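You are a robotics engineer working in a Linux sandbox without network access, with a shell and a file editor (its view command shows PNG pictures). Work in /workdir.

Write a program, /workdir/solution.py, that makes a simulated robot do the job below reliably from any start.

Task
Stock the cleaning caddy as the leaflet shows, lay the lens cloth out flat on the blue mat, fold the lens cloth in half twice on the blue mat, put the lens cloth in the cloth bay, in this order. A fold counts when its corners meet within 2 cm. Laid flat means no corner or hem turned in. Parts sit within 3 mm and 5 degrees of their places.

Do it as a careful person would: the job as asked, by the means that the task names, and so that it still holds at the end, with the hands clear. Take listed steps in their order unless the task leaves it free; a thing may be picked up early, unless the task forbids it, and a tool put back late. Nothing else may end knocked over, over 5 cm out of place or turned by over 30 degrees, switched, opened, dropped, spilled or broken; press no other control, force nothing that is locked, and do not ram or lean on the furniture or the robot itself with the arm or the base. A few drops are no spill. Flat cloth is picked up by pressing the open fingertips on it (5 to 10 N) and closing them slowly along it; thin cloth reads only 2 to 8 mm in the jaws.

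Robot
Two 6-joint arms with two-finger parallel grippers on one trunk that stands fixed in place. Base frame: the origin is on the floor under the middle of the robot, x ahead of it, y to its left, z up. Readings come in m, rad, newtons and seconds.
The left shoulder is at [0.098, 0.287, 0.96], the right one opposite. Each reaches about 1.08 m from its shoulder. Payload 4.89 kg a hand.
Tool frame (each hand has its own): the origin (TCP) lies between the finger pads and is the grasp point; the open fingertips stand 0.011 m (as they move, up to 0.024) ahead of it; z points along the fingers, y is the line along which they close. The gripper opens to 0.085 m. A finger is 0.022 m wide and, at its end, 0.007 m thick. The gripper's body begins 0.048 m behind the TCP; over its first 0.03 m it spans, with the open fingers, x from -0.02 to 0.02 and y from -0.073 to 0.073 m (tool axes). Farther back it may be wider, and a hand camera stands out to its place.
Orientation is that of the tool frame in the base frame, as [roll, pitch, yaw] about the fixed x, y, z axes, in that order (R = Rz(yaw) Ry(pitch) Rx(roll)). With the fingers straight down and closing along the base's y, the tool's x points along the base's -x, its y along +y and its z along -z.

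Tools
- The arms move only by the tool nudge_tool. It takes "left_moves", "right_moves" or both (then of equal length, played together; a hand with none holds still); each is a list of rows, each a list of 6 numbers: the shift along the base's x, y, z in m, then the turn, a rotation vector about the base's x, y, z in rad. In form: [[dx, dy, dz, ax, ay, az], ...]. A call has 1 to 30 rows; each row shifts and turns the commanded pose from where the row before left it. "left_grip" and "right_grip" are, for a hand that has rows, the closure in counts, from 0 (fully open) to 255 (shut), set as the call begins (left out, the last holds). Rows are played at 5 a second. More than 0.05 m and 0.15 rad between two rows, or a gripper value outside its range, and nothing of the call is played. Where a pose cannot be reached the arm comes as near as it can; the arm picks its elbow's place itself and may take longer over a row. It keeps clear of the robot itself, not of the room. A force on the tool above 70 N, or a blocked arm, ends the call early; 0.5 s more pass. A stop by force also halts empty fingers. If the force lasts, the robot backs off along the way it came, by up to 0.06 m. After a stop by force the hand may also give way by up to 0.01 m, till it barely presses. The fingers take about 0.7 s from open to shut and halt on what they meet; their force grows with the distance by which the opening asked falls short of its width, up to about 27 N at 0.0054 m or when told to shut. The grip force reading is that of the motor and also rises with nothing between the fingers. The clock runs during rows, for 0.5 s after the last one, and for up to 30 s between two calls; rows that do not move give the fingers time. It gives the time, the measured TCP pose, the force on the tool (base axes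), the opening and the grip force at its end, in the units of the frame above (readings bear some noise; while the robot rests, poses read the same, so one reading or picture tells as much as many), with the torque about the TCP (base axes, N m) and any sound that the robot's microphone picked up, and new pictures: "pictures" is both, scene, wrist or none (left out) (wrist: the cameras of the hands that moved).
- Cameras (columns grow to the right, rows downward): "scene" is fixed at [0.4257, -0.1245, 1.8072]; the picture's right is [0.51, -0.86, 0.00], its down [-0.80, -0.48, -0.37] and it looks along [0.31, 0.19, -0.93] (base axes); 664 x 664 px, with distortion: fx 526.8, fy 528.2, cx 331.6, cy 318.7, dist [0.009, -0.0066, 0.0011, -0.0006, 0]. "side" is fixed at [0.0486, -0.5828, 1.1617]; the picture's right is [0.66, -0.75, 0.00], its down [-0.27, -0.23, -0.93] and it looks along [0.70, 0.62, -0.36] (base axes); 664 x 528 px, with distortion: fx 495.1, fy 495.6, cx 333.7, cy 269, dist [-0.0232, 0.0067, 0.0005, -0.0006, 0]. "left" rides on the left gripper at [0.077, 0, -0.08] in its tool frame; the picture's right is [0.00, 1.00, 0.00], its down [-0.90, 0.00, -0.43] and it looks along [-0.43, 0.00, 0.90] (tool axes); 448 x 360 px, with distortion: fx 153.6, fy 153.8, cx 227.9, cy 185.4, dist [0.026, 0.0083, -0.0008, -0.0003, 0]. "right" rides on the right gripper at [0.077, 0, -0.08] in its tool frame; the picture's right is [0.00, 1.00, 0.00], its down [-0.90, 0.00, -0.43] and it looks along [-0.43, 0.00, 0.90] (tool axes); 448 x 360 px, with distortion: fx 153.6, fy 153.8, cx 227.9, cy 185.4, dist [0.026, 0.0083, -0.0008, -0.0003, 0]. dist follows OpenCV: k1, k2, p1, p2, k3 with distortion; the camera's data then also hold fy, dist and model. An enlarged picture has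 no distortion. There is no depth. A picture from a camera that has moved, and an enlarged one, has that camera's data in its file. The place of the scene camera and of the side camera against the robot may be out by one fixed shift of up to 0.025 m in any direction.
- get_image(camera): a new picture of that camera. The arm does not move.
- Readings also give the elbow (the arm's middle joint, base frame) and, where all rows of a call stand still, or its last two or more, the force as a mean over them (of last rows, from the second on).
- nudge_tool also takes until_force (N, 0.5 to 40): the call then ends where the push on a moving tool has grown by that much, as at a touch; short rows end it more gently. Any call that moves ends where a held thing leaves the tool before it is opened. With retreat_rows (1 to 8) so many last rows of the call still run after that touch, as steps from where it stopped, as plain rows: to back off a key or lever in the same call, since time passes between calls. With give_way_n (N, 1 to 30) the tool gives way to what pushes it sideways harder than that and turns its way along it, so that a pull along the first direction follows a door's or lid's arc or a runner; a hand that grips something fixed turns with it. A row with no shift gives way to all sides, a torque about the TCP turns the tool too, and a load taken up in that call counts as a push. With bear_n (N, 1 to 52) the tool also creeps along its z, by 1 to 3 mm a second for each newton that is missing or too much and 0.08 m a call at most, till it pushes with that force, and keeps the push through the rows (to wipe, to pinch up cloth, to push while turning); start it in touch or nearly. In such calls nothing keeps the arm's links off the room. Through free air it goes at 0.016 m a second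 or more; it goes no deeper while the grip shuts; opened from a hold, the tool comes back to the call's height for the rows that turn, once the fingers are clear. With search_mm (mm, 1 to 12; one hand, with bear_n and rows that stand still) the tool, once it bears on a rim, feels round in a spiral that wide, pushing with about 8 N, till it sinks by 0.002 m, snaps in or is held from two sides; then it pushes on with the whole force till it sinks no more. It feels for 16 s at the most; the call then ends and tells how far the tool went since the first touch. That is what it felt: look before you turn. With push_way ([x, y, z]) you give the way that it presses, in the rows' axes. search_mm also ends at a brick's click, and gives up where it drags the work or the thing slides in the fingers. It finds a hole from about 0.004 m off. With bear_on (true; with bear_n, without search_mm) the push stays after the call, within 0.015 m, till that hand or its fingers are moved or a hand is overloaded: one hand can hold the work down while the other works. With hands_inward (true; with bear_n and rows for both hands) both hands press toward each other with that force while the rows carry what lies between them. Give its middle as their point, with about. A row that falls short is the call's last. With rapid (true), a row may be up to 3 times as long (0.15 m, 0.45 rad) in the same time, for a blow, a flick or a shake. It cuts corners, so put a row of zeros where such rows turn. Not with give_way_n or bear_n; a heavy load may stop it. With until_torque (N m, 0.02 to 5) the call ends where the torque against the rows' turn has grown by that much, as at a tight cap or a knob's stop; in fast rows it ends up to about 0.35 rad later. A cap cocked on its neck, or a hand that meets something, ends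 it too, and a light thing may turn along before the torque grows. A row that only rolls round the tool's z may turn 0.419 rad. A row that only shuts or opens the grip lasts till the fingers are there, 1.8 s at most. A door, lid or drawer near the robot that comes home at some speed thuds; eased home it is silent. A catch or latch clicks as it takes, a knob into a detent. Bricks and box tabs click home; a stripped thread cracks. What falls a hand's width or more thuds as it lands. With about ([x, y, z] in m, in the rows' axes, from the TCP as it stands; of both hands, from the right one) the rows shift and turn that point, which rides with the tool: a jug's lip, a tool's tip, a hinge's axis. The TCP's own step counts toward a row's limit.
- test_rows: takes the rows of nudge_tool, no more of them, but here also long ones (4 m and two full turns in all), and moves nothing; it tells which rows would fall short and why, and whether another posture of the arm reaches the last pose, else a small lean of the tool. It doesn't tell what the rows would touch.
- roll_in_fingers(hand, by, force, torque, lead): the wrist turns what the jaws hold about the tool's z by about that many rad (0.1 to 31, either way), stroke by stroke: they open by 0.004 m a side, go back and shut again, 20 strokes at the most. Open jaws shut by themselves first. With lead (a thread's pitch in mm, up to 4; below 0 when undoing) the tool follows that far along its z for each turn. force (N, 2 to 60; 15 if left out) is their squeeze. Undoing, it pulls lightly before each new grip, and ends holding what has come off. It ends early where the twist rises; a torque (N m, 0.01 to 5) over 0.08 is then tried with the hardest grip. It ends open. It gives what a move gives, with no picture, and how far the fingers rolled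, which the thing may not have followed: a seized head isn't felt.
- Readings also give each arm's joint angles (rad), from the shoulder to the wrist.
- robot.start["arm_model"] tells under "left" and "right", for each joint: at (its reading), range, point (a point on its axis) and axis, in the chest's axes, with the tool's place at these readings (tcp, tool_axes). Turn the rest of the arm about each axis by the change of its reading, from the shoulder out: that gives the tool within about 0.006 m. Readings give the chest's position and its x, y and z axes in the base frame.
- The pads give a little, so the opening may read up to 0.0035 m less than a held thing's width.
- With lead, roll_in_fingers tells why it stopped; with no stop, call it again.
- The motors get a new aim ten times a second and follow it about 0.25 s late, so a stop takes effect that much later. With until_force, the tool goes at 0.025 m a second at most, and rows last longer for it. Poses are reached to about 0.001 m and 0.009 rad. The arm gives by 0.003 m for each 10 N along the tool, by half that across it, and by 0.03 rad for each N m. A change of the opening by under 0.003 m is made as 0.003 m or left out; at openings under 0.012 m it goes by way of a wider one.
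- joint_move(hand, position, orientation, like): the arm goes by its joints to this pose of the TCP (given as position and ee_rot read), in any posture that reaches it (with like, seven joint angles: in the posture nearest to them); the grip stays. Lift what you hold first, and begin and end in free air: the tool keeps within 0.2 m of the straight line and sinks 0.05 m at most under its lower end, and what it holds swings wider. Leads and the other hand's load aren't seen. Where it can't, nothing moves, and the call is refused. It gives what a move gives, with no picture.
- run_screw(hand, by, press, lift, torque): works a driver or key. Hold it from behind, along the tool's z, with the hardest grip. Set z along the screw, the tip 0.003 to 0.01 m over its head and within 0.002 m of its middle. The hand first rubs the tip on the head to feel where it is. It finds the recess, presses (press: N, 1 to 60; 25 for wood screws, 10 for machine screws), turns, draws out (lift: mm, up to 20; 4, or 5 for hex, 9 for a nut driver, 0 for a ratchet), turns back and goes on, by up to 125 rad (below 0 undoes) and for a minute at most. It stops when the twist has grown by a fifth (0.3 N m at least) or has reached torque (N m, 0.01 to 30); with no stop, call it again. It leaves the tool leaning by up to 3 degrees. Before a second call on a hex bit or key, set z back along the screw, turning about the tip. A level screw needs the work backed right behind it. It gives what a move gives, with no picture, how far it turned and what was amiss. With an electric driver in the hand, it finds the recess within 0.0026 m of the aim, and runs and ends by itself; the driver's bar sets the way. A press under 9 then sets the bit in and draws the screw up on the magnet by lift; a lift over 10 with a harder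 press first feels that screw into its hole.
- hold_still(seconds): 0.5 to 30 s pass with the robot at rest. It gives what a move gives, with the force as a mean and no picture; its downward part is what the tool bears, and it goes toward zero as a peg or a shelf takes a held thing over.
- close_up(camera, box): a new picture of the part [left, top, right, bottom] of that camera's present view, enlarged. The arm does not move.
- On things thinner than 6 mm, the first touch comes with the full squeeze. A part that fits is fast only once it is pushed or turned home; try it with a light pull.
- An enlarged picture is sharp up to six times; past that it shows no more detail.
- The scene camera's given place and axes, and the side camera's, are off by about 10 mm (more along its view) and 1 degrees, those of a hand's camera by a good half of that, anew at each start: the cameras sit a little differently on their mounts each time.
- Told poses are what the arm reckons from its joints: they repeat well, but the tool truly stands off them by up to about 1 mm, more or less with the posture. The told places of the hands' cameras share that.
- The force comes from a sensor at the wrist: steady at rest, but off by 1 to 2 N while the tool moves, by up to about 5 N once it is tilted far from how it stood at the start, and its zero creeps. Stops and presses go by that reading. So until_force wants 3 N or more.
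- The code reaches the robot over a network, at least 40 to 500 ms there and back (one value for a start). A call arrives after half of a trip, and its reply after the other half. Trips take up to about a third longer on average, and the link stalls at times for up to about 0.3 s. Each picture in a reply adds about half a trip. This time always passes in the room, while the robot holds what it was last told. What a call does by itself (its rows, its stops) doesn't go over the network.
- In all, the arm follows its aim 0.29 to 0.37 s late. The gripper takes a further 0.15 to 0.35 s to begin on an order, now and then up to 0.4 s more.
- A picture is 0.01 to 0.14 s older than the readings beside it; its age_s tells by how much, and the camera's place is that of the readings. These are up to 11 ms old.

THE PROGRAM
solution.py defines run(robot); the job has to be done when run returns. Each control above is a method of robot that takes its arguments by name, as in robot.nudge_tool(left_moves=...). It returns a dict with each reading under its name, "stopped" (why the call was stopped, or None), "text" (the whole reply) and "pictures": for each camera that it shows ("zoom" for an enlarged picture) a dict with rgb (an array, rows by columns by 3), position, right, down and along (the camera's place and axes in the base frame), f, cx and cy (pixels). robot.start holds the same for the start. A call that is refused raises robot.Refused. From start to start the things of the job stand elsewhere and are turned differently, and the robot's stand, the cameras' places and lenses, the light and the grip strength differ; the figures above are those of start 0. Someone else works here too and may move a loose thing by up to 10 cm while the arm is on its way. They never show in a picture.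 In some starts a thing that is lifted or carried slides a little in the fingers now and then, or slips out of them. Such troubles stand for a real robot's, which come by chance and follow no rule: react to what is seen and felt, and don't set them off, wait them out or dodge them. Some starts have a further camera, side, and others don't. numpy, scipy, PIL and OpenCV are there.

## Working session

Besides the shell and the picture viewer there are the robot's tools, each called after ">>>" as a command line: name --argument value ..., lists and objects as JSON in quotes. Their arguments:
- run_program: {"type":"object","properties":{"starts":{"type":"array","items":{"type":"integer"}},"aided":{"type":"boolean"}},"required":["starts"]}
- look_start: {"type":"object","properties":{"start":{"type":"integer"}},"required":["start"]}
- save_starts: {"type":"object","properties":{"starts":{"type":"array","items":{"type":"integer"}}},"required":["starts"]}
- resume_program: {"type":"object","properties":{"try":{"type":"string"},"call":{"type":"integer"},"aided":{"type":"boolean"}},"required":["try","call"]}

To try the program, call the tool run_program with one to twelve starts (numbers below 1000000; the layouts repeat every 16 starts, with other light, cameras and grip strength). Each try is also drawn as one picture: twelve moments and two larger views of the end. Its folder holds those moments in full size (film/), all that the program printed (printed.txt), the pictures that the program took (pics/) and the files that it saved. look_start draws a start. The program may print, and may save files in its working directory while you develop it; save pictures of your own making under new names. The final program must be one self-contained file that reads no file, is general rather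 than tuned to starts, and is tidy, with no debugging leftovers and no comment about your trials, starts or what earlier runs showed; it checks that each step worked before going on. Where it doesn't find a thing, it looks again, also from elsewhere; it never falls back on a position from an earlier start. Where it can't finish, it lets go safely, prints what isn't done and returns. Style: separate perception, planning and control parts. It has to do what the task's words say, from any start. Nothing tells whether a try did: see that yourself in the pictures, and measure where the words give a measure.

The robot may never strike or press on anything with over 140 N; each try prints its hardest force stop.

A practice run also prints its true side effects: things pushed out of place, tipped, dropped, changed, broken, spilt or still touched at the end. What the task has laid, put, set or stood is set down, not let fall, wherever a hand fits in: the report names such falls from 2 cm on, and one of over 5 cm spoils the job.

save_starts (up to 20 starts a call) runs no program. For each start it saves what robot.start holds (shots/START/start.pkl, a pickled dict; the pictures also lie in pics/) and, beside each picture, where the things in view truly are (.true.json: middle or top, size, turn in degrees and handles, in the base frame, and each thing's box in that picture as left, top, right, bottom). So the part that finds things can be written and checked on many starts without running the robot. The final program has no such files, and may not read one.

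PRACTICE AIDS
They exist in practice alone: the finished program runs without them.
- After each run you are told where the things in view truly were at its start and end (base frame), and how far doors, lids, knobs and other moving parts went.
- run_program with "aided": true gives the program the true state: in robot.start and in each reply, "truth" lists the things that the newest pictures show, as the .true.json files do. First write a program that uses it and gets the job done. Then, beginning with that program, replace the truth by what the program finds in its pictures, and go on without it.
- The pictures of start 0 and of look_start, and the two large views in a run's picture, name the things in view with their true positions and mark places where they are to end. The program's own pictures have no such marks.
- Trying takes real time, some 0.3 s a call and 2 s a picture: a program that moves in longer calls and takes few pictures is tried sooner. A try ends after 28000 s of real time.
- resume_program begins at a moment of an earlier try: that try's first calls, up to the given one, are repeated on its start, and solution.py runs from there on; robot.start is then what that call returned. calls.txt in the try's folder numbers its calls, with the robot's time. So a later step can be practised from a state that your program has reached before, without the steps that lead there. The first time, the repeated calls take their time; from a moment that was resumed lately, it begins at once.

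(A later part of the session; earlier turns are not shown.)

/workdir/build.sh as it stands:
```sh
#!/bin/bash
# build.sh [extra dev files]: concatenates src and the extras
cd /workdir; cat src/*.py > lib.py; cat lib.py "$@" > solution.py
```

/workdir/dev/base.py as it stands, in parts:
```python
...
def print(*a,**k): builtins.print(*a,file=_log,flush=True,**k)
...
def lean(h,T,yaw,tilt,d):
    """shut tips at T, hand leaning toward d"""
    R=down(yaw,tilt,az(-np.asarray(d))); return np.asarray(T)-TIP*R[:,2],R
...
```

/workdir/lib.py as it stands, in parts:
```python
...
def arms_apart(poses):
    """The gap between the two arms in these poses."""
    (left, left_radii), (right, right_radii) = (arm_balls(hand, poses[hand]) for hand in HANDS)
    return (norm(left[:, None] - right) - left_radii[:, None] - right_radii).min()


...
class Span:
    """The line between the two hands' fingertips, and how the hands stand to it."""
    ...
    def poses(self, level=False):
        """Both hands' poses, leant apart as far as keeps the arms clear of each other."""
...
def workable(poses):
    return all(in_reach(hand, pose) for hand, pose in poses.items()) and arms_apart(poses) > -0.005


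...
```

```bash
cd /workdir; cat src/a_head.py src/b_things.py src/c_geom.py src/h_cloth.py src/m_arm.py src/s_control.py; cat dev/e26.py
```

```text
"""Stock the cleaning caddy, lay the lens cloth flat, fold it twice and put it in the cloth bay.

The file has five parts: the things of the job, geometry, perception, planning, and control with the job's steps.
"""
from dataclasses import dataclass, field, replace
from functools import cache, cached_property, partial
from itertools import product

import cv2
import numpy as np
from scipy.ndimage import maximum_filter1d, uniform_filter1d
from scipy.optimize import least_squares
from scipy.sparse import csgraph, csr_matrix
from scipy.spatial.transform import Rotation

# ---------------------------------------------------------------- the robot and the things of the job

HANDS = ("left", "right")
SIDE = {"left": 1, "right": -1}
UPPER_ARM, FOREARM = 0.425, 0.392
STROKE = 0.085          # the widest opening of the jaws
FINGER = 0.022          # a finger's width
TIP = 0.023             # the shut fingertips, ahead of the TCP
PAD_END = 0.0095        # the end of an open pad's face, ahead of the TCP
MOUNT_ERROR = {"scene": [0.015, 0.015, 0.02] + [0.015] * 3,
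               "left": [0.005] * 3 + [0.008] * 3,
               "right": [0.005] * 3 + [0.008] * 3}

BENCH_HEIGHT = 0.74     # a first guess; the height that counts is measured
MAT = 0.38
MAT_THICKNESS = 0.002
LEAFLET = [(x, y, 0.3) for x in (0.235, 0.4) for y in (-0.3, 0.3)]    # its room behind the mat
CLOTH = 0.30
CLOTH_THICKNESS = 0.0025

CADDY = (0.20, 0.33)    # its own y runs from the cloth bay to the wells
CADDY_HEIGHT = 0.030
BAY = (0.192, 0.1895)
BAY_MIDDLE = -0.0663
BAY_FLOOR = 0.004
WELL_DEPTH = 0.025


@dataclass(frozen=True)
class Kind:
    """A part for the caddy. Its shape is a stack of convex pieces, each a colour and rings of (height, radius)."""
    name: str
    well: tuple             # its place in the caddy's frame, as the leaflet shows it
    pieces: tuple
    grip_height: float      # of the fingertips over its foot
    grip_width: float
    length: float = 0.0     # of a box, along its own y; the radii are then half its thickness

    @property
    def height(self):
        return self.pieces[-1][1][-1][0]

    @property
    def radius(self):
        return max(radius for _, rings in self.pieces for _, radius in rings)


def bottle(colour):
    return ((colour, ((0, 0.018), (0.029, 0.018))), ("white", ((0.029, 0.018), (0.060, 0.018))),
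            (colour, ((0.060, 0.018), (0.064, 0.018), (0.075, 0.010))), ("white", ((0.075, 0.010), (0.091, 0.0097))))


KINDS = (   # in the leaflet's order
    Kind("air blower", (0.064, 0.131), (
        ("red", ((0.006, 0.018), (0.015, 0.022), (0.028, 0.024), (0.048, 0.024), (0.060, 0.0225), (0.074, 0.0155),
                 (0.0835, 0.006))), ("black", ((0.0835, 0.004), (0.122, 0.0015)))), 0.086, 0.007),
    Kind("rinse bottle", (0.0, 0.133), bottle("white"), 0.036, 0.036),
    Kind("lens cleaner bottle", (-0.066, 0.133), bottle("blue"), 0.036, 0.036),
    Kind("loupe", (0.028, 0.071), (
        ("black", ((0, 0.021), (0.030, 0.021), (0.038, 0.016))), ("black", ((0.038, 0.016), (0.0545, 0.0158))),
        ("glass", ((0.0545, 0.0115), (0.055, 0.0115)))), 0.036, 0.032),
    Kind("lens brush", (-0.024, 0.071), (
        ("orange", ((0, 0.012), (0.051, 0.012), (0.060, 0.009))), ("metal", ((0.060, 0.009), (0.070, 0.009))),
        ("grey", ((0.070, 0.009), (0.088, 0.012), (0.094, 0.0105)))), 0.034, 0.024),
    Kind("swab tube", (-0.072, 0.071), (
        ("green", ((0, 0.015), (0.030, 0.015))), ("white", ((0.030, 0.015), (0.062, 0.015))),
        ("green", ((0.062, 0.015), (0.070, 0.015))), ("white", ((0.070, 0.0155), (0.084, 0.0153)))), 0.046, 0.031),
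    Kind("lens tissue pack", (0.0783, 0.0645), (("purple", ((0, 0.011), (0.072, 0.011))),), 0.040, 0.022, 0.056),
)


# ---------------------------------------------------------------- geometry

AHEAD, LEFT, UP = np.eye(3)


def turn(vector):
    return Rotation.from_rotvec(np.asarray(vector, float)).as_matrix()


def about_z(angle):
    c, s = np.cos(angle), np.sin(angle)
    return np.array([[c, -s, 0.0], [s, c, 0.0], [0.0, 0.0, 1.0]])


def heading(angle):
    return np.array([np.cos(angle), np.sin(angle), 0.0])


def bearing(vector):
    return np.arctan2(vector[1], vector[0])


def wrap(angle, half=np.pi):
    return (angle + half) % (2 * half) - half


def norm(vector):
    return np.linalg.norm(vector, axis=-1)


def unit(vector):
    vector = np.asarray(vector, float)
    return vector / np.maximum(norm(vector), 1e-12)[..., None]


def at(point, z):
    """The point's x and y at height z."""
    return np.array([point[0], point[1], z])


def placed(points, pose, z=0.0):
    """Points of a thing's own frame in the base frame; pose is (x, y, yaw)."""
    return np.asarray(points, float) @ about_z(pose[2]).T + [pose[0], pose[1], z]


def local(points, pose, z=0.0):
    return (np.asarray(points, float) - [pose[0], pose[1], z]) @ about_z(pose[2])


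def circle(x, y, radius, z, count):
    angles = np.arange(count) * 2 * np.pi / count
    return np.column_stack([x + radius * np.cos(angles), y + radius * np.sin(angles), np.full(count, z)])


def rectangle(x, y, size, z):
    return np.array([[x + i * size[0] / 2, y + j * size[1] / 2, z] for i, j in ((-1, -1), (1, -1), (1, 1), (-1, 1))])


def along_outline(corners, step):
    """Points spread along a closed polygon, and its direction at each."""
    points, directions = [], []
    for a, b in zip(corners, np.roll(corners, -1, axis=0)):
        count = max(1, int(round(norm(b - a) / step)))
        points.append(a + np.outer((np.arange(count) + 0.5) / count, b - a))
        directions.append(np.tile(unit(b - a), (count, 1)))
    return np.vstack(points), np.vstack(directions)

# ---------------------------------------------------------------- perception: the cloth

class Plan:
    """A view laid out on a level plane, a millimetre a cell; rows run along x and columns along y."""
    CELL = 0.001

    def __init__(self, view, middle, radius):
        steps = np.arange(-radius, radius, self.CELL)
        self.origin = middle - [radius, radius, 0]
        pixels = view.pixel(middle + np.stack(np.meshgrid(steps, steps, [0], indexing="ij"), axis=-1)[:, :, 0])
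        self.rgb = view.sample(pixels) * view.shows(pixels)[..., None]

    def points(self, cells):
        return self.origin + self.CELL * np.column_stack([cells, np.zeros(len(cells))])


def yellow(rgb):
    red, green, blue = np.moveaxis(cv2.GaussianBlur(rgb, (0, 0), 1.0), -1, 0)
    return ((np.minimum(red, green) - blue) / (red + green + blue + 20) > 0.15) & (green > 0.68 * red)


def evenly(outline, step):
    """A closed outline, smoothed, counter-clockwise and with its points one step apart."""
    outline = uniform_filter1d(outline, 3, axis=0, mode="wrap")
    if np.cross(outline, np.roll(outline, -1, axis=0))[:, 2].sum() < 0:
        outline = outline[::-1]
    closed = np.vstack([outline, outline[:1]])
    lengths = np.r_[0, np.cumsum(norm(np.diff(closed, axis=0)))]
    return np.column_stack([np.interp(np.arange(0, lengths[-1], step), lengths, c) for c in closed.T])


@dataclass
class Corner:
    """A sharp place of the cloth's outline."""
    point: np.ndarray
    inward: float       # the direction that halves it
    angle: float
    notch: float        # how sharply the outline bends in beside it, as it does where one layer lies across another
    side: int           # 1 if the notch follows it counter-clockwise round the cloth, else -1
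    unfolded: np.ndarray    # the shift that would take it back over the next edge, if that is the fold of its flap

    @property
    def turned(self):
        return self.notch > 0.6


class Cloth:
    """The cloth as it shows from above: its outline, and the lines of shade that folds draw on it."""
    STEP = 0.002

    def __init__(self, plan, cells):
        self.outline = evenly(plan.points(cells), self.STEP)
        mask = cv2.fillPoly(np.zeros(plan.rgb.shape[:2], np.uint8), [cells[:, ::-1].astype(np.int32)], 1)
        self.middle = plan.points(np.argwhere(mask)).mean(axis=0)
        self.spread = mask.sum() * plan.CELL ** 2 / CLOTH ** 2
        inner = cv2.erode(mask, np.ones((5, 5), np.uint8)).astype(np.float32)
        light = np.log(plan.rgb[..., :2].mean(axis=-1) + 10).astype(np.float32) * inner
        fine, coarse = (cv2.GaussianBlur(light, (0, 0), size) / (cv2.GaussianBlur(inner, (0, 0), size) + 1e-6) for size in (2, 12))
        self.shade = (coarse - fine) * inner
        self.folds = plan.points(np.argwhere(self.shade > 0.07))

    def bends(self, length):
        """How far the outline turns at each point, over a length to either side; above 0 at a corner, below at a notch."""
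        count = round(length / self.STEP)
        before, after = self.outline - np.roll(self.outline, count, axis=0), np.roll(self.outline, -count, axis=0) - self.outline
        return wrap(bearing(after.T) - bearing(before.T))

    def at(self, index):
        return np.take(self.outline, index, axis=0, mode="wrap")

    @cached_property
    def tips(self):
        """The outline's sharp places, as indices."""
        bends = self.bends(0.01)
        return np.flatnonzero((bends > 0.8) & (bends == maximum_filter1d(bends, 11, mode="wrap")))

    def corner(self, index):
        bends = self.bends(0.008)
        runs = {side: 1 + ((side * (self.tips - index) - 1) % len(self.outline)).min() for side in (1, -1)}
        notches = {side: -np.take(bends, index + side * np.arange(min(runs[side], 13)), mode="wrap").min() for side in runs}
        side = max(notches, key=notches.get)
        point, end = self.at(index), index - side * min(runs[-side], 75)
        across = np.cross(UP, unit(self.at(end - side * 40) - self.at(end - side * 5)))
        before, after = (unit(self.at(index + k * 5) - self.at(index + k)) for k in (-1, 1))
        return Corner(point, bearing(before + after), np.arccos(before @ after), notches[side], side,
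                      2 * across * ((self.at(end - side * 5) - point) @ across))

    @cached_property
    def corners(self):
        """The four points of the outline that span the most, as indices in the outline's order."""
        hull = np.sort(cv2.convexHull(self.outline[:, :2].astype(np.float32), returnPoints=False)[:, 0])
        points = self.outline[hull]
        ways = points[None] - points[:, None]
        areas = np.cross(ways[:, :, None], ways[:, None])[..., 2]
        a, b = np.unravel_index(np.ptp(areas, axis=2).argmax(), ways.shape[:2])
        return np.sort(hull[[a, b, areas[a, b].argmin(), areas[a, b].argmax()]])

    @cached_property
    def sides(self):
        """The outline from each of the four corners to the next."""
        ends = [*self.corners, self.corners[0] + len(self.outline)]
        return [self.at(range(a, b + 1)) for a, b in zip(ends, ends[1:])]

    def side(self, direction):
        """The side that faces a direction."""
        return max(self.sides, key=lambda side: side.mean(axis=0) @ direction)

    def bulge(self, direction):
        """How far the middle of that side stands out from the line between its corners."""
        side = self.side(direction)
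        return (side[len(side) // 2] - (side[0] + side[-1]) / 2) @ direction

    @cached_property
    def size(self):
        """The short and the long side of the smallest rectangle round it."""
        return np.sort(cv2.minAreaRect(self.outline[:, :2].astype(np.float32))[1])

    @property
    def flat(self):
        return self.spread > 0.9 and len(self.folds) < 300 and min(norm(side[0] - side[-1]) for side in self.sides) > 0.275

    def folded(self, times):
        """Whether the outline is that of the cloth folded in half so many times."""
        excess = self.size - CLOTH / np.array([2, times])
        return -0.02 < excess.min() and excess.max() < 0.026 and self.spread * CLOTH ** 2 > 0.8 * self.size.prod()

    def unmoved(self, view, point):
        """Whether another view shows the cloth's edge near a point at the same place."""
        inward = np.cross(UP, unit(np.roll(self.outline, -3, axis=0) - np.roll(self.outline, 3, axis=0)))
        near, seen = norm(self.outline - point) < 0.06, yellow(view.rgb)
        inner, outer = (np.clip(view.pixel((self.outline + offset * inward)[near]), 0, view.size - 1).astype(int) for offset in (0.012, -0.015))
        log('   unmoved %.2f %.2f'%(seen[inner[:, 1], inner[:, 0]].mean(), seen[outer[:, 1], outer[:, 0]].mean()))
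        return seen[inner[:, 1], inner[:, 0]].mean() - seen[outer[:, 1], outer[:, 0]].mean() > 0.25

    def edge(self, point, direction):
        """Where the way from a point along a direction last leaves the cloth."""
        offsets = self.outline - point
        aside = abs(offsets @ np.cross(UP, direction))
        return point + direction * (offsets @ direction)[aside <= max(self.STEP, aside.min())].max()


def find_cloth(view, z):
    """The largest yellow patch that a view shows, taken to lie at a height, or None."""
    patches = blobs(yellow(view.rgb), 150)
    if not patches:
        return None
    points = view.on_plane(patches[0], z)
    plan = Plan(view, (points.min(axis=0) + points.max(axis=0)) / 2, min(0.3, np.ptp(points, axis=0).max() / 2 + 0.02))
    patches = blobs(yellow(plan.rgb), 1500)
    return Cloth(plan, patches[0][:, ::-1]) if patches else None


def find_corners(views, z):
    """The corners of the cloth that show in both of two views, each at its own height."""
    seen = []
    for view in views:
        cloth = find_cloth(view, z)
        seen.append([cloth.corner(index) for index in cloth.tips if view.shows(view.pixel(cloth.at(index)), 10)] if cloth else [])
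    corners = []
    for a, b in product(*seen):
        rays = np.column_stack([views[0].place - a.point, b.point - views[1].place])
        shares = np.linalg.lstsq(rays, b.point - a.point, rcond=None)[0]
        point = a.point + shares[0] * rays[:, 0]
        miss = norm(rays @ shares - b.point + a.point)
        if miss < 0.004 and abs(wrap(a.inward - b.inward)) < 0.5 and -0.02 < point[2] - z < 0.05:
            corners.append(replace(max(a, b, key=lambda corner: corner.notch), point=point,
                                   inward=a.inward + wrap(b.inward - a.inward) / 2, angle=(a.angle + b.angle) / 2))
    return corners


# ---------------------------------------------------------------- planning: poses and reach

FINGERS_DOWN = np.diag([-1.0, 1.0, -1.0])


@dataclass
class Pose:
    """A hand's pose: fingers down, turned by yaw (0: closing along y, camera toward the robot), then leant."""
    position: np.ndarray
    yaw: float
    lean: np.ndarray = field(default_factory=lambda: np.zeros(3))

    @property
    def axes(self):
        return turn(self.lean) @ about_z(self.yaw) @ FINGERS_DOWN

    @property
    def tip(self):
        return self.position + TIP * self.axes[:, 2]

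    def shifted(self, shift):
        return Pose(self.position + shift, self.yaw, self.lean)

    def raised(self, height):
        return self.shifted(UP * height)

    def toward(self, other, share):
        return Pose(self.position + share * (other.position - self.position),
                    self.yaw + share * (other.yaw - self.yaw), self.lean + share * (other.lean - self.lean))


def leaning(direction, angle):
    """The lean that tips the hand's body toward a direction."""
    return np.cross(UP, unit(direction)) * angle


def arm_root(hand):
    return np.array([0.06, 0.42 * SIDE[hand], 0.96])


def arm_bearing(hand, point):
    """The direction of the arm's plane when its wrist stands over the point."""
    way = (np.asarray(point)[:2] - arm_root(hand)[:2])
    return bearing(way) + SIDE[hand] * np.arcsin(min(1.0, 0.134 / norm(way)))


def usable_yaw(hand, point, yaw):
    """The same turn of the hand, counted from the middle of the wrist's range."""
    middle = arm_bearing(hand, point)
    return middle + wrap(yaw - middle)


def wrist_joints(hand, pose):
    """The forearm's end, the two wrist joints after it, and the direction of the arm's plane."""
    fingers = pose.axes[:, 2]
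    second = pose.position - 0.242 * fingers
    plane = heading(arm_bearing(hand, second))
    across = np.cross(UP, plane)
    first = second - 0.1 * unit(np.cross(fingers, across))
    return first + 0.134 * SIDE[hand] * across, first, second, plane


def stretch(hand, pose):
    """How far the arm is stretched in a pose: 1 with a straight elbow."""
    return norm(wrist_joints(hand, pose)[0] - arm_root(hand)) / (UPPER_ARM + FOREARM)


def arm_balls(hand, pose):
    """Middles and radii of balls that fill the arm from the elbow to the fingers."""
    end, first, second, plane = wrist_joints(hand, pose)
    way = end - arm_root(hand)
    length = norm(way)
    along = min(UPPER_ARM, (UPPER_ARM ** 2 - FOREARM ** 2 + length ** 2) / (2 * length))
    elbow = arm_root(hand) + unit(way) * along + np.cross(unit(way), np.cross(UP, plane)) * np.sqrt(UPPER_ARM ** 2 - along ** 2)
    x, y, z = pose.axes.T
    links = ((elbow, end, 0.05), (end, first + 0.1 * (first - end), 0.05), (first, second + 0.2 * (second - first), 0.05),
             (second, pose.position - 0.1 * z, 0.045), (pose.position - 0.07 * z - 0.05 * y, pose.position - 0.07 * z + 0.05 * y, 0.025),
             (pose.position - 0.08 * z, pose.position - 0.08 * z + 0.08 * x, 0.03))
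    return np.vstack([np.linspace(a, b, 6) for a, b, _ in links]), np.repeat([radius for _, _, radius in links], 6)


def arms_apart(poses):
    """The gap between the two arms in these poses."""
    (left, left_radii), (right, right_radii) = (arm_balls(hand, poses[hand]) for hand in HANDS)
    return (norm(left[:, None] - right) - left_radii[:, None] - right_radii).min()


def overwound(hand, pose):
    """How far a pose's yaw lies beyond the wrist's range."""
    roll = pose.yaw - bearing(wrist_joints(hand, pose)[3])
    return roll - np.clip(roll, -2.98, 2.98)


def in_reach(hand, pose):
    return stretch(hand, pose) < 0.975 and not overwound(hand, pose)


def tips_at(hand, tip, yaw, lean=(0.0, 0.0, 0.0), level=False):
    """The pose with the shut fingertips at a point, leant back only as far as the arm's reach demands.

    With `level` the added lean keeps both fingertips at one height.
    """
    back = arm_bearing(hand, tip)
    if level:
        back += wrap(yaw - back, np.pi / 2)
    for angle in np.arange(0, 1.45, 0.02):
        pose = Pose(np.asarray(tip, float), yaw, np.asarray(lean, float) + leaning(-heading(back), angle))
        pose = pose.shifted(-TIP * pose.axes[:, 2])
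        if stretch(hand, pose) < 0.975:
            break
    return pose


def tip_setback(opening):
    """How far the fingertips stand behind their shut place at this opening."""
    return 0.011 * (opening / STROKE) ** 2.7


def parked(hand):
    return Pose(np.array([0.42, 0.5 * SIDE[hand], 1.05]), 0.0)


# ---------------------------------------------------------------- control: hands and cameras

class Trouble(Exception):
    """A step that did not work and cannot be put right."""


class Body:
    """The robot's hands and cameras, with their newest readings."""

    def __init__(self, robot):
        self.robot = robot
        self.readings = dict(robot.start)
        self.mounts = {camera: np.zeros(6) for camera in MOUNT_ERROR}
        self.first_views = {camera: self.view(camera) for camera in self.mounts}

    def note(self, reply):
        self.readings.update({key: value for key, value in reply.items() if key.startswith(HANDS)})
        return reply

    def state(self, hand):
        axes = Rotation.from_euler("xyz", self.readings[hand + "_ee_rot"]).as_matrix()
        return HandState(np.array(self.readings[hand + "_position"], float), axes, self.opening(hand))

    def pose(self, hand):
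        state = self.state(hand)
        across = np.cross(-UP, state.axes[:, 2])
        lean = unit(across) * np.arctan2(norm(across), -state.axes[2, 2])
        yaw = bearing(-(turn(-lean) @ state.axes)[:, 0])
        return Pose(state.position, usable_yaw(hand, state.position, yaw), lean)

    def tip(self, hand):
        return self.pose(hand).tip

    def opening(self, hand):
        return self.readings[hand + "_opening"]

    def force(self, hand):
        return np.array(self.readings[hand + "_force"], float)

    def view(self, camera, point=None, radius=None):
        """A new picture; with a point, an enlarged one of what lies within the radius round it."""
        hand = self.state(camera) if camera in HANDS else None
        if point is None:
            picture = self.robot.get_image(camera=camera)["pictures"][camera]
        else:
            first = self.first_views[camera]
            if hand:
                point = first.hand.position + first.hand.axes @ hand.axes.T @ (point - hand.position)
            picture = self.robot.close_up(camera=camera, box=first.box(point, radius))["pictures"]["zoom"]
        return View(picture, self.mounts[camera], hand)

    def play(self, rows, openings=None, **options):
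        """Play rows for one hand or both; gives the reason if they were stopped."""
        grips = {hand + "_grip": int(np.clip(round(255 * (1 - opening / STROKE)), 0, 255))
                 for hand, opening in (openings or {}).items()}
        for first in range(0, max(map(len, rows.values())), 30):
            moves = {hand + "_moves": np.asarray(part[first:first + 30], float).tolist() for hand, part in rows.items()}
            reply = self.note(self.robot.nudge_tool(**moves, **grips, **options))
            if reply["stopped"]:
                return reply["stopped"]
        return None

    def rows_for(self, ways, step, spin):
        """Rows that take each hand through its list of poses, the hands in time with each other."""
        rows = {hand: [] for hand in ways}
        now = {hand: self.pose(hand) for hand in ways}
        for poses in zip(*ways.values()):
            goal = dict(zip(ways, poses))
            count = int(max(max(norm(goal[h].position - now[h].position) / step,
                                np.hypot(goal[h].yaw - now[h].yaw, norm(goal[h].lean - now[h].lean)) / spin)
                            for h in ways)) + 1
            for hand in ways:
                between = [now[hand].toward(goal[hand], k / count) for k in range(count + 1)]
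                rows[hand] += [np.r_[b.position - a.position, Rotation.from_matrix(b.axes @ a.axes.T).as_rotvec()]
                               for a, b in zip(between, between[1:])]
            now = goal
        return rows

    def move(self, ways, openings=None, step=0.045, spin=0.14, rest=0, **options):
        """Take the hands through their poses; gives the reason if they did not get there."""
        rows = self.rows_for(ways, step, spin)
        stopped = self.play({hand: part + [np.zeros(6)] * rest for hand, part in rows.items()}, openings, **options)
        if not stopped and any(norm(self.pose(hand).position - ways[hand][-1].position) > 0.015 for hand in ways):
            return "the arm fell short"
        return stopped

    def shift(self, shifts, count, openings=None, **options):
        rows = {hand: [np.r_[np.asarray(shift, float) / count, 0, 0, 0]] * count for hand, shift in shifts.items()}
        return self.play(rows, openings, **options)

    def stay(self, hands, count=1, openings=None, **options):
        return self.shift({hand: np.zeros(3) for hand in hands}, count, openings, **options)

    def jaws(self, openings):
        return self.stay(openings, 1, openings)

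    def park(self, hands=HANDS):
        """Up, and back to where the arms hide nothing from the scene camera."""
        ways = {}
        for hand in hands:
            now = self.pose(hand)
            ways[hand] = [tips_at(hand, at(now.tip, max(now.tip[2], 0.93)), now.yaw, now.lean), parked(hand)]
        return self.move(ways)

BASE=dict(corner={'left':(0.019,0.003,0.0016),'right':(0.012,0.006,0.001)},bias={'left':0.005,'right':0.002},w1=0.05,t1=0.0,drag1=0.04,
  shift2=0.0,skew2=0.0,far_in=0.016,splay_o=0.0,w2=0.04,t2=0.4,drag2=0.02,th=0.8,ins=0.02,w3=0.035,end3=0.055,t3=0.3)
VAR={14:dict(),30:dict(t1=0.6,far_in=0.011),46:dict(w1=0.04,splay_o=0.3,far_in=0.013,t2=0.7),62:dict(w1=0.035,t1=0.6,w2=0.032,drag2=0.05),
     1:dict(drag1=0.0,w2=0.032,splay_o=0.3,far_in=0.013),17:dict(t1=0.6,drag1=0.07,far_in=0.011,t2=0.7,t3=0),2:dict(w1=0.04,drag2=0.05,t2=0,th=0.6),18:dict(w1=0.035,t1=0.3,w2=0.035,far_in=0.011,splay_o=0.3,th=0.95,w3=0.03),
     12:dict(again=1,w1=0.04),28:dict(again=1,t1=0.6),11:dict(skip=1),5:dict(skip=1,w1=0.04)}
def run(robot):
    b,bench,n=setup(robot); PAR.update(BASE); PAR.update(VAR[n]); log(VAR[n])
    try:
        bench.measure(); bench.look_for_caddy()
        move_caddy(b, bench, np.array([*bench.point(-0.04, -0.4)[:2], bench.mat[2] - np.pi / 2]), 0.025)
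        def limit(v):
            if CLOCK[0]>420: raise Trouble('time')
        Spy.limit=staticmethod(limit)
        fold_twice(bench); put_away(bench)
    except Trouble as e: log('TROUBLE',e)
    finally: dump(bench)
```

```bash
cd /workdir; ls runs | sed 's/_.*//' | sort | uniq -c | tail -15; cat runs/034*/log.txt | head -120; ls runs/034*/
```

```text
      1 020
      1 021
      9 022
     12 023
     12 024
     12 025
     12 026
     12 027
     12 028
     12 029
     12 030
     12 031
      1 032
      1 033
      1 034
time 09:33:51
{'a': {'tilt': 0.5, 'reach': (0.031, 0.031)}, 'b': {'comp': 1.0, 'dip': 0.06, 'F': 10, 'w': 0.042, 'tilt': 0.0}}
[4 206] r1 cloth [[0.955, 0.075, 0.743], [0.949, -0.216, 0.743], [0.648, -0.212, 0.743], [0.654, 0.082, 0.743]] 1.0 0.751
span [ 0.6625 -0.0652  0.7445] 1.5503909961083586 0.2700612181162283 True [array([-0.,  0.]), array([ 0., -0.])]
None
pinch [0.0025, 0.0025]
[9 216] pinched cloth [[0.941, 0.079, 0.743], [0.934, -0.219, 0.743], [0.661, -0.212, 0.744], [0.667, 0.08, 0.745]] 0.97 0.758
True [0.0025, 0.0025]
True
[12 219] drag cloth [[0.828, 0.081, 0.743], [0.822, -0.217, 0.743], [0.552, -0.213, 0.775], [0.557, 0.08, 0.775]] 0.96 0.788
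widths 0.270 0.274
True
None [0.0025, 0.0025]
[15 225] held cloth [[0.828, 0.081, 0.743], [0.822, -0.217, 0.743], [0.79, -0.216, 0.758], [0.797, 0.08, 0.757]] 0.49 0.77
   tips [array([0.7965, 0.0694, 0.7573]), array([ 0.7909, -0.2043,  0.7579])] [array([-0.0329,  0.3462]), array([0.0125, 0.4994])]
[20 234] f1 cloth [[0.828, 0.081, 0.743], [0.822, -0.217, 0.743], [0.821, -0.215, 0.757], [0.814, 0.078, 0.765]] 0.53 0.765
span [ 0.7487 -0.2054  0.7445] 3.1613120274879014 0.11719065661550972 True [array([ 0.0639, -0.1988]), array([0.056 , 0.2011])]
None
[25 244] close cloth [[0.828, 0.081, 0.744], [0.822, -0.213, 0.743], [0.825, -0.213, 0.745], [0.816, 0.075, 0.765]] 0.53 0.765
       [ 0.8085 -0.1996  0.745 ] 0.0293 [-0.9 -7.  12. ]
[27 246] close cloth [[0.828, 0.081, 0.744], [0.82, -0.194, 0.742], [0.825, -0.192, 0.743], [0.816, 0.075, 0.765]] 0.51 0.765
       [ 0.8091 -0.1899  0.7458] 0.0127 [ 2.3 -2.1  9.8]
[29 248] close cloth [[0.828, 0.081, 0.744], [0.819, -0.189, 0.742], [0.824, -0.187, 0.744], [0.816, 0.075, 0.765]] 0.5 0.765
       [ 0.8086 -0.1856  0.7463] 0.0025 [ 0.2 -6.2 12.7]
pinch [0.0027, 0.0025]
[30 248] pinched cloth [[0.828, 0.081, 0.744], [0.819, -0.189, 0.742], [0.824, -0.187, 0.744], [0.816, 0.075, 0.765]] 0.5 0.765
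True [0.0027, 0.0025]
[34 250] before cloth [[0.828, 0.081, 0.744], [0.81, -0.21, 0.75], [0.822, -0.184, 0.767], [0.816, 0.075, 0.765]] 0.5 0.784
widths 0.119 0.109
True
None [0.0027, 0.0025]
[37 256] held cloth [[0.828, 0.081, 0.743], [0.737, -0.081, 0.765], [0.824, 0.048, 0.76], [0.818, 0.074, 0.765]] 0.28 0.783
   tips [array([0.6992, 0.0477, 0.7613]), array([0.8074, 0.0481, 0.7605])] [array([-0.0041, -0.283 ]), array([0.0684, 0.136 ])]
   [41] text: clock: 260.8 left_position: [0.6948, 0.051, 0.861] left_ee_rot: [-3.142, 0.168, 3.14] left_force: [0.0, 0.6, 0.6] left_wrist_torque: [-0.06, 0.02, 0.0] left_opening: 0.06 left_finger_force: 0.0 left_joint angles: [0.363, 0.654, 0.0, 1.491, 2.302, 1.63, 0.356] left_elbow: [0.2999, 0.3219, 1.2971] left hand out of reach, approached as far as the arm can: row 6 (row 6: the arm would meet the other ar
   [42] text: clock: 261.8 left_position: [0.6948, 0.0513, 0.8799] left_ee_rot: [3.14, 0.168, 3.14] left_force: [0.0, 0.4, 0.4] left_wrist_torque: [-0.05, 0.02, 0.01] left_opening: 0.06 left_finger_force: 0.1 left_joint angles: [0.363, 0.632, 0.0, 1.477, 2.264, 1.63, 0.356] left_elbow: [0.2921, 0.3249, 1.303] left hand out of reach, approached as far as the arm can: row 1 (row 1: the arm would meet the other ar
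[44 262] f2 cloth [[0.828, 0.081, 0.743], [0.736, -0.079, 0.768], [0.823, 0.06, 0.767], [0.827, 0.078, 0.753]] 0.29 0.772
time 09:39:07
calls.txt
film
film.png
log.txt
pics
printed.txt
solution.py
t10f2.png
t1drag.png
t2f1.png
w3f2close.png
w4f2close.png
w5f2close.png
w6f2up.png
w7f2up.png
w8f2down.png
w9f2open.png
```

```bash
cd /workdir; cat mg.py; python3 - <<'E'
import cv2,numpy as np,glob
d=glob.glob('runs/034*')[0]
ims=[cv2.resize(cv2.imread(f'{d}/{n}.png'),(500,500)) for n in ('t2f1','w3f2close','w4f2close','w5f2close','w6f2up','w7f2up')]
cv2.imwrite('v/a.png',np.vstack([np.hstack(ims[:3]),np.hstack(ims[3:])]))
E
```

```text
#!/usr/bin/env python3
"""mg.py out size perrow pattern dirs... : grid"""
import sys,cv2,numpy as np,glob,re,os
out,H,per,pat=sys.argv[1],int(sys.argv[2]),int(sys.argv[3]),sys.argv[4]; ims=[]
for d in sys.argv[5:]:
  for d in sorted(glob.glob('runs/'+d+'*')):
    for f in sorted([f for f in glob.glob(d+'/[tw][0-9]*.png') if re.search(pat,os.path.basename(f))],key=lambda f:int(re.search(r'/[tw](\d+)',f)[1])):
        i=cv2.imread(f)
        if i.shape[1]>i.shape[0]: k=(i.shape[1]-i.shape[0])//2; i=i[:,k:k+i.shape[0]]
        i=cv2.resize(i,(H,H),interpolation=cv2.INTER_AREA); cv2.putText(i,d[5:].replace('_start','/')+' '+os.path.basename(f)[1:-4],(3,14),0,0.45,(255,0,255),1); ims.append(i)
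ims+=[ims[0]*0]*(-len(ims)%per)
cv2.imwrite(out,np.vstack([np.hstack(ims[k:k+per]) for k in range(0,len(ims),per)]))
```

View /workdir/v/a.png

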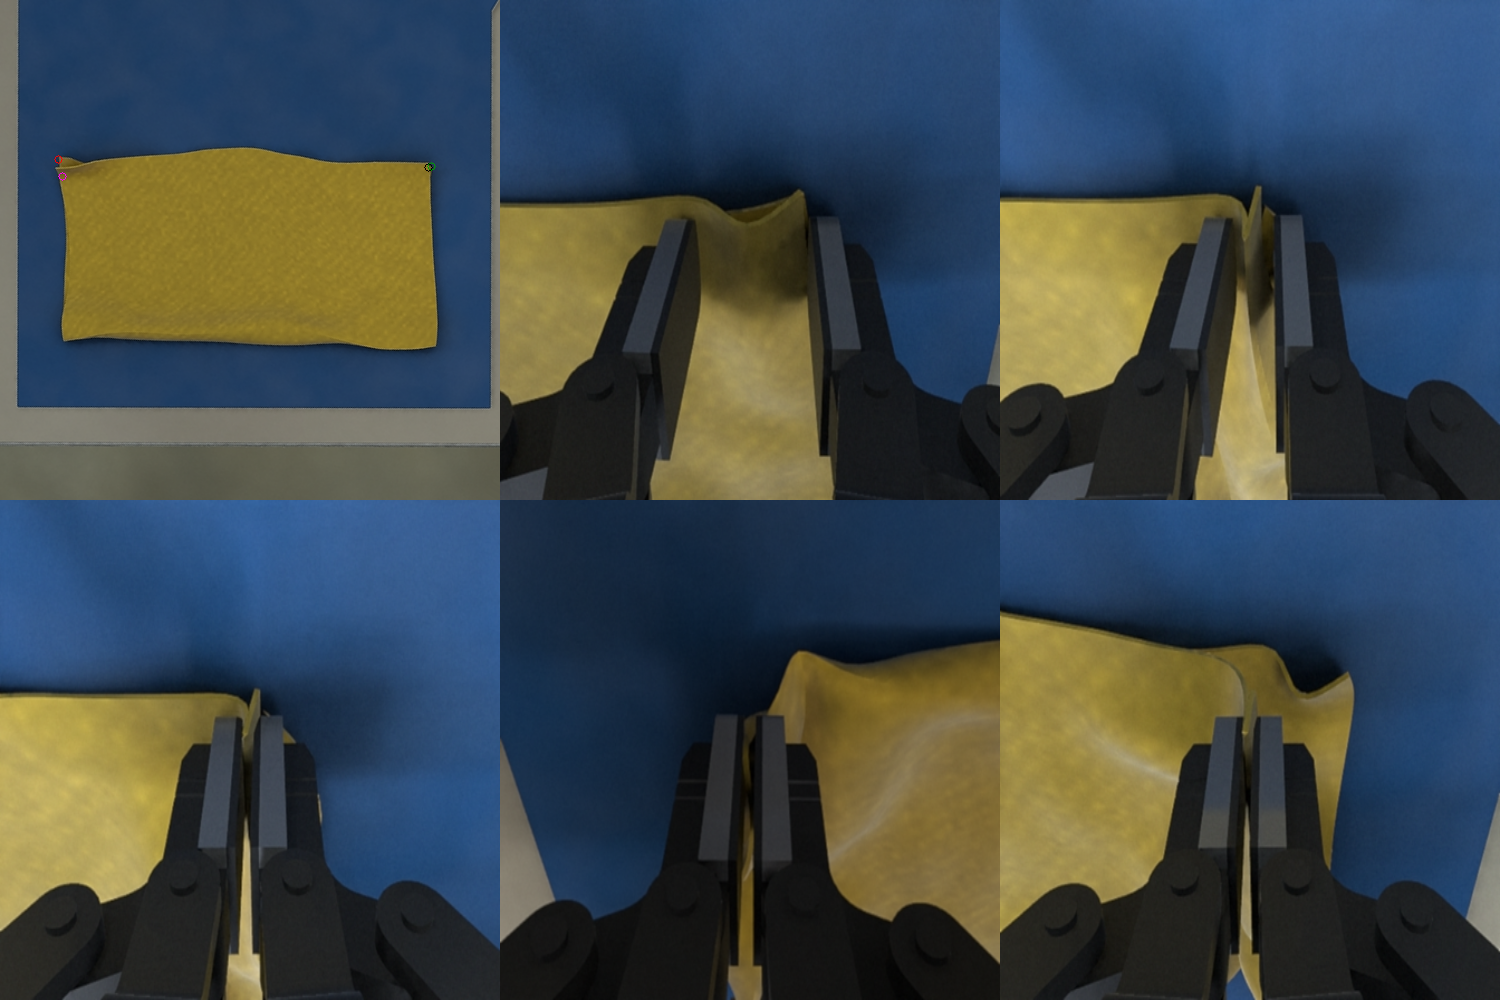

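```bash
cd /workdir; ./build.sh >/dev/null; python3 - <<'E'
from lib import *
np.set_printoptions(precision=3,suppress=True)
for mx,my in ((.818,-.025),(.818,-.125),(.868,-.075),(.868,-.125),(.818,.025),(.818,-.075)):
  for dy in (-.135,0,.125):
    out=[]
    for sp in ((0,0),(.3,0),(.45,0),(.6,0)):
      s=Span(np.array([mx-.068,my+dy,.7445+(.11 if dy==0 else 0)]),np.pi,.117,splay=np.array(sp))
      P=s.poses(True); out.append('%.2f %.2f %.3f %d'%(P['left'].lean[1],P['right'].lean[1],arms_apart(P),workable(P)))
    print(mx,my,dy,' | '.join(out))
E
```

```text
0.818 -0.025 -0.135 -0.20 0.20 0.009 1 | -0.30 0.12 0.013 1 | -0.45 0.00 0.019 1 | -0.60 0.00 0.057 1
0.818 -0.025 0 -0.24 0.16 0.008 1 | -0.30 0.12 0.013 1 | -0.45 0.00 0.019 1 | -0.60 0.00 0.057 1
0.818 -0.025 0.125 -0.44 -0.04 0.011 1 | -0.44 -0.04 0.011 1 | -0.45 -0.04 0.013 1 | -0.60 -0.04 0.051 1
0.818 -0.125 -0.135 -0.20 0.20 0.011 1 | -0.30 0.12 0.015 1 | -0.45 0.00 0.021 1 | -0.60 0.00 0.059 1
0.818 -0.125 0 -0.20 0.20 0.008 1 | -0.30 0.12 0.012 1 | -0.45 0.00 0.018 1 | -0.60 0.00 0.057 1
0.818 -0.125 0.125 -0.24 0.18 0.014 1 | -0.30 0.12 0.013 1 | -0.45 0.00 0.020 1 | -0.60 0.00 0.058 1
0.868 -0.075 -0.135 -0.20 0.20 0.010 1 | -0.30 0.12 0.014 1 | -0.45 0.00 0.020 1 | -0.60 0.00 0.058 1
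0.868 -0.075 0 -0.36 0.06 0.011 1 | -0.36 0.06 0.011 1 | -0.45 0.00 0.018 1 | -0.60 0.00 0.056 1
0.868 -0.075 0.125 -0.52 -0.10 0.012 1 | -0.52 -0.10 0.012 1 | -0.52 -0.10 0.012 1 | -0.60 -0.10 0.032 1
0.868 -0.125 -0.135 -0.34 0.08 0.014 1 | -0.34 0.08 0.014 1 | -0.45 0.00 0.020 1 | -0.60 0.00 0.058 1
0.868 -0.125 0 -0.28 0.14 0.012 1 | -0.30 0.12 0.012 1 | -0.45 0.00 0.018 1 | -0.60 0.00 0.056 1
0.868 -0.125 0.125 -0.40 0.00 0.006 1 | -0.40 0.00 0.006 1 | -0.45 0.00 0.019 1 | -0.60 0.00 0.057 1
0.818 0.025 -0.135 -0.20 0.20 0.008 1 | -0.30 0.12 0.012 1 | -0.45 0.00 0.018 1 | -0.60 0.00 0.057 1
0.818 0.025 0 -0.36 0.06 0.013 1 | -0.36 0.06 0.013 1 | -0.45 0.00 0.021 1 | -0.60 0.00 0.059 1
0.818 0.025 0.125 -0.56 -0.18 0.008 1 | -0.56 -0.18 0.008 1 | -0.56 -0.18 0.008 1 | -0.60 -0.18 0.017 1
0.818 -0.075 -0.135 -0.20 0.20 0.010 1 | -0.30 0.12 0.014 1 | -0.45 0.00 0.020 1 | -0.60 0.00 0.058 1
0.818 -0.075 0 -0.20 0.20 0.008 1 | -0.30 0.12 0.012 1 | -0.45 0.00 0.018 1 | -0.60 0.00 0.057 1
0.818 -0.075 0.125 -0.32 0.08 0.009 1 | -0.32 0.08 0.009 1 | -0.45 0.00 0.021 1 | -0.60 0.00 0.059 1
```

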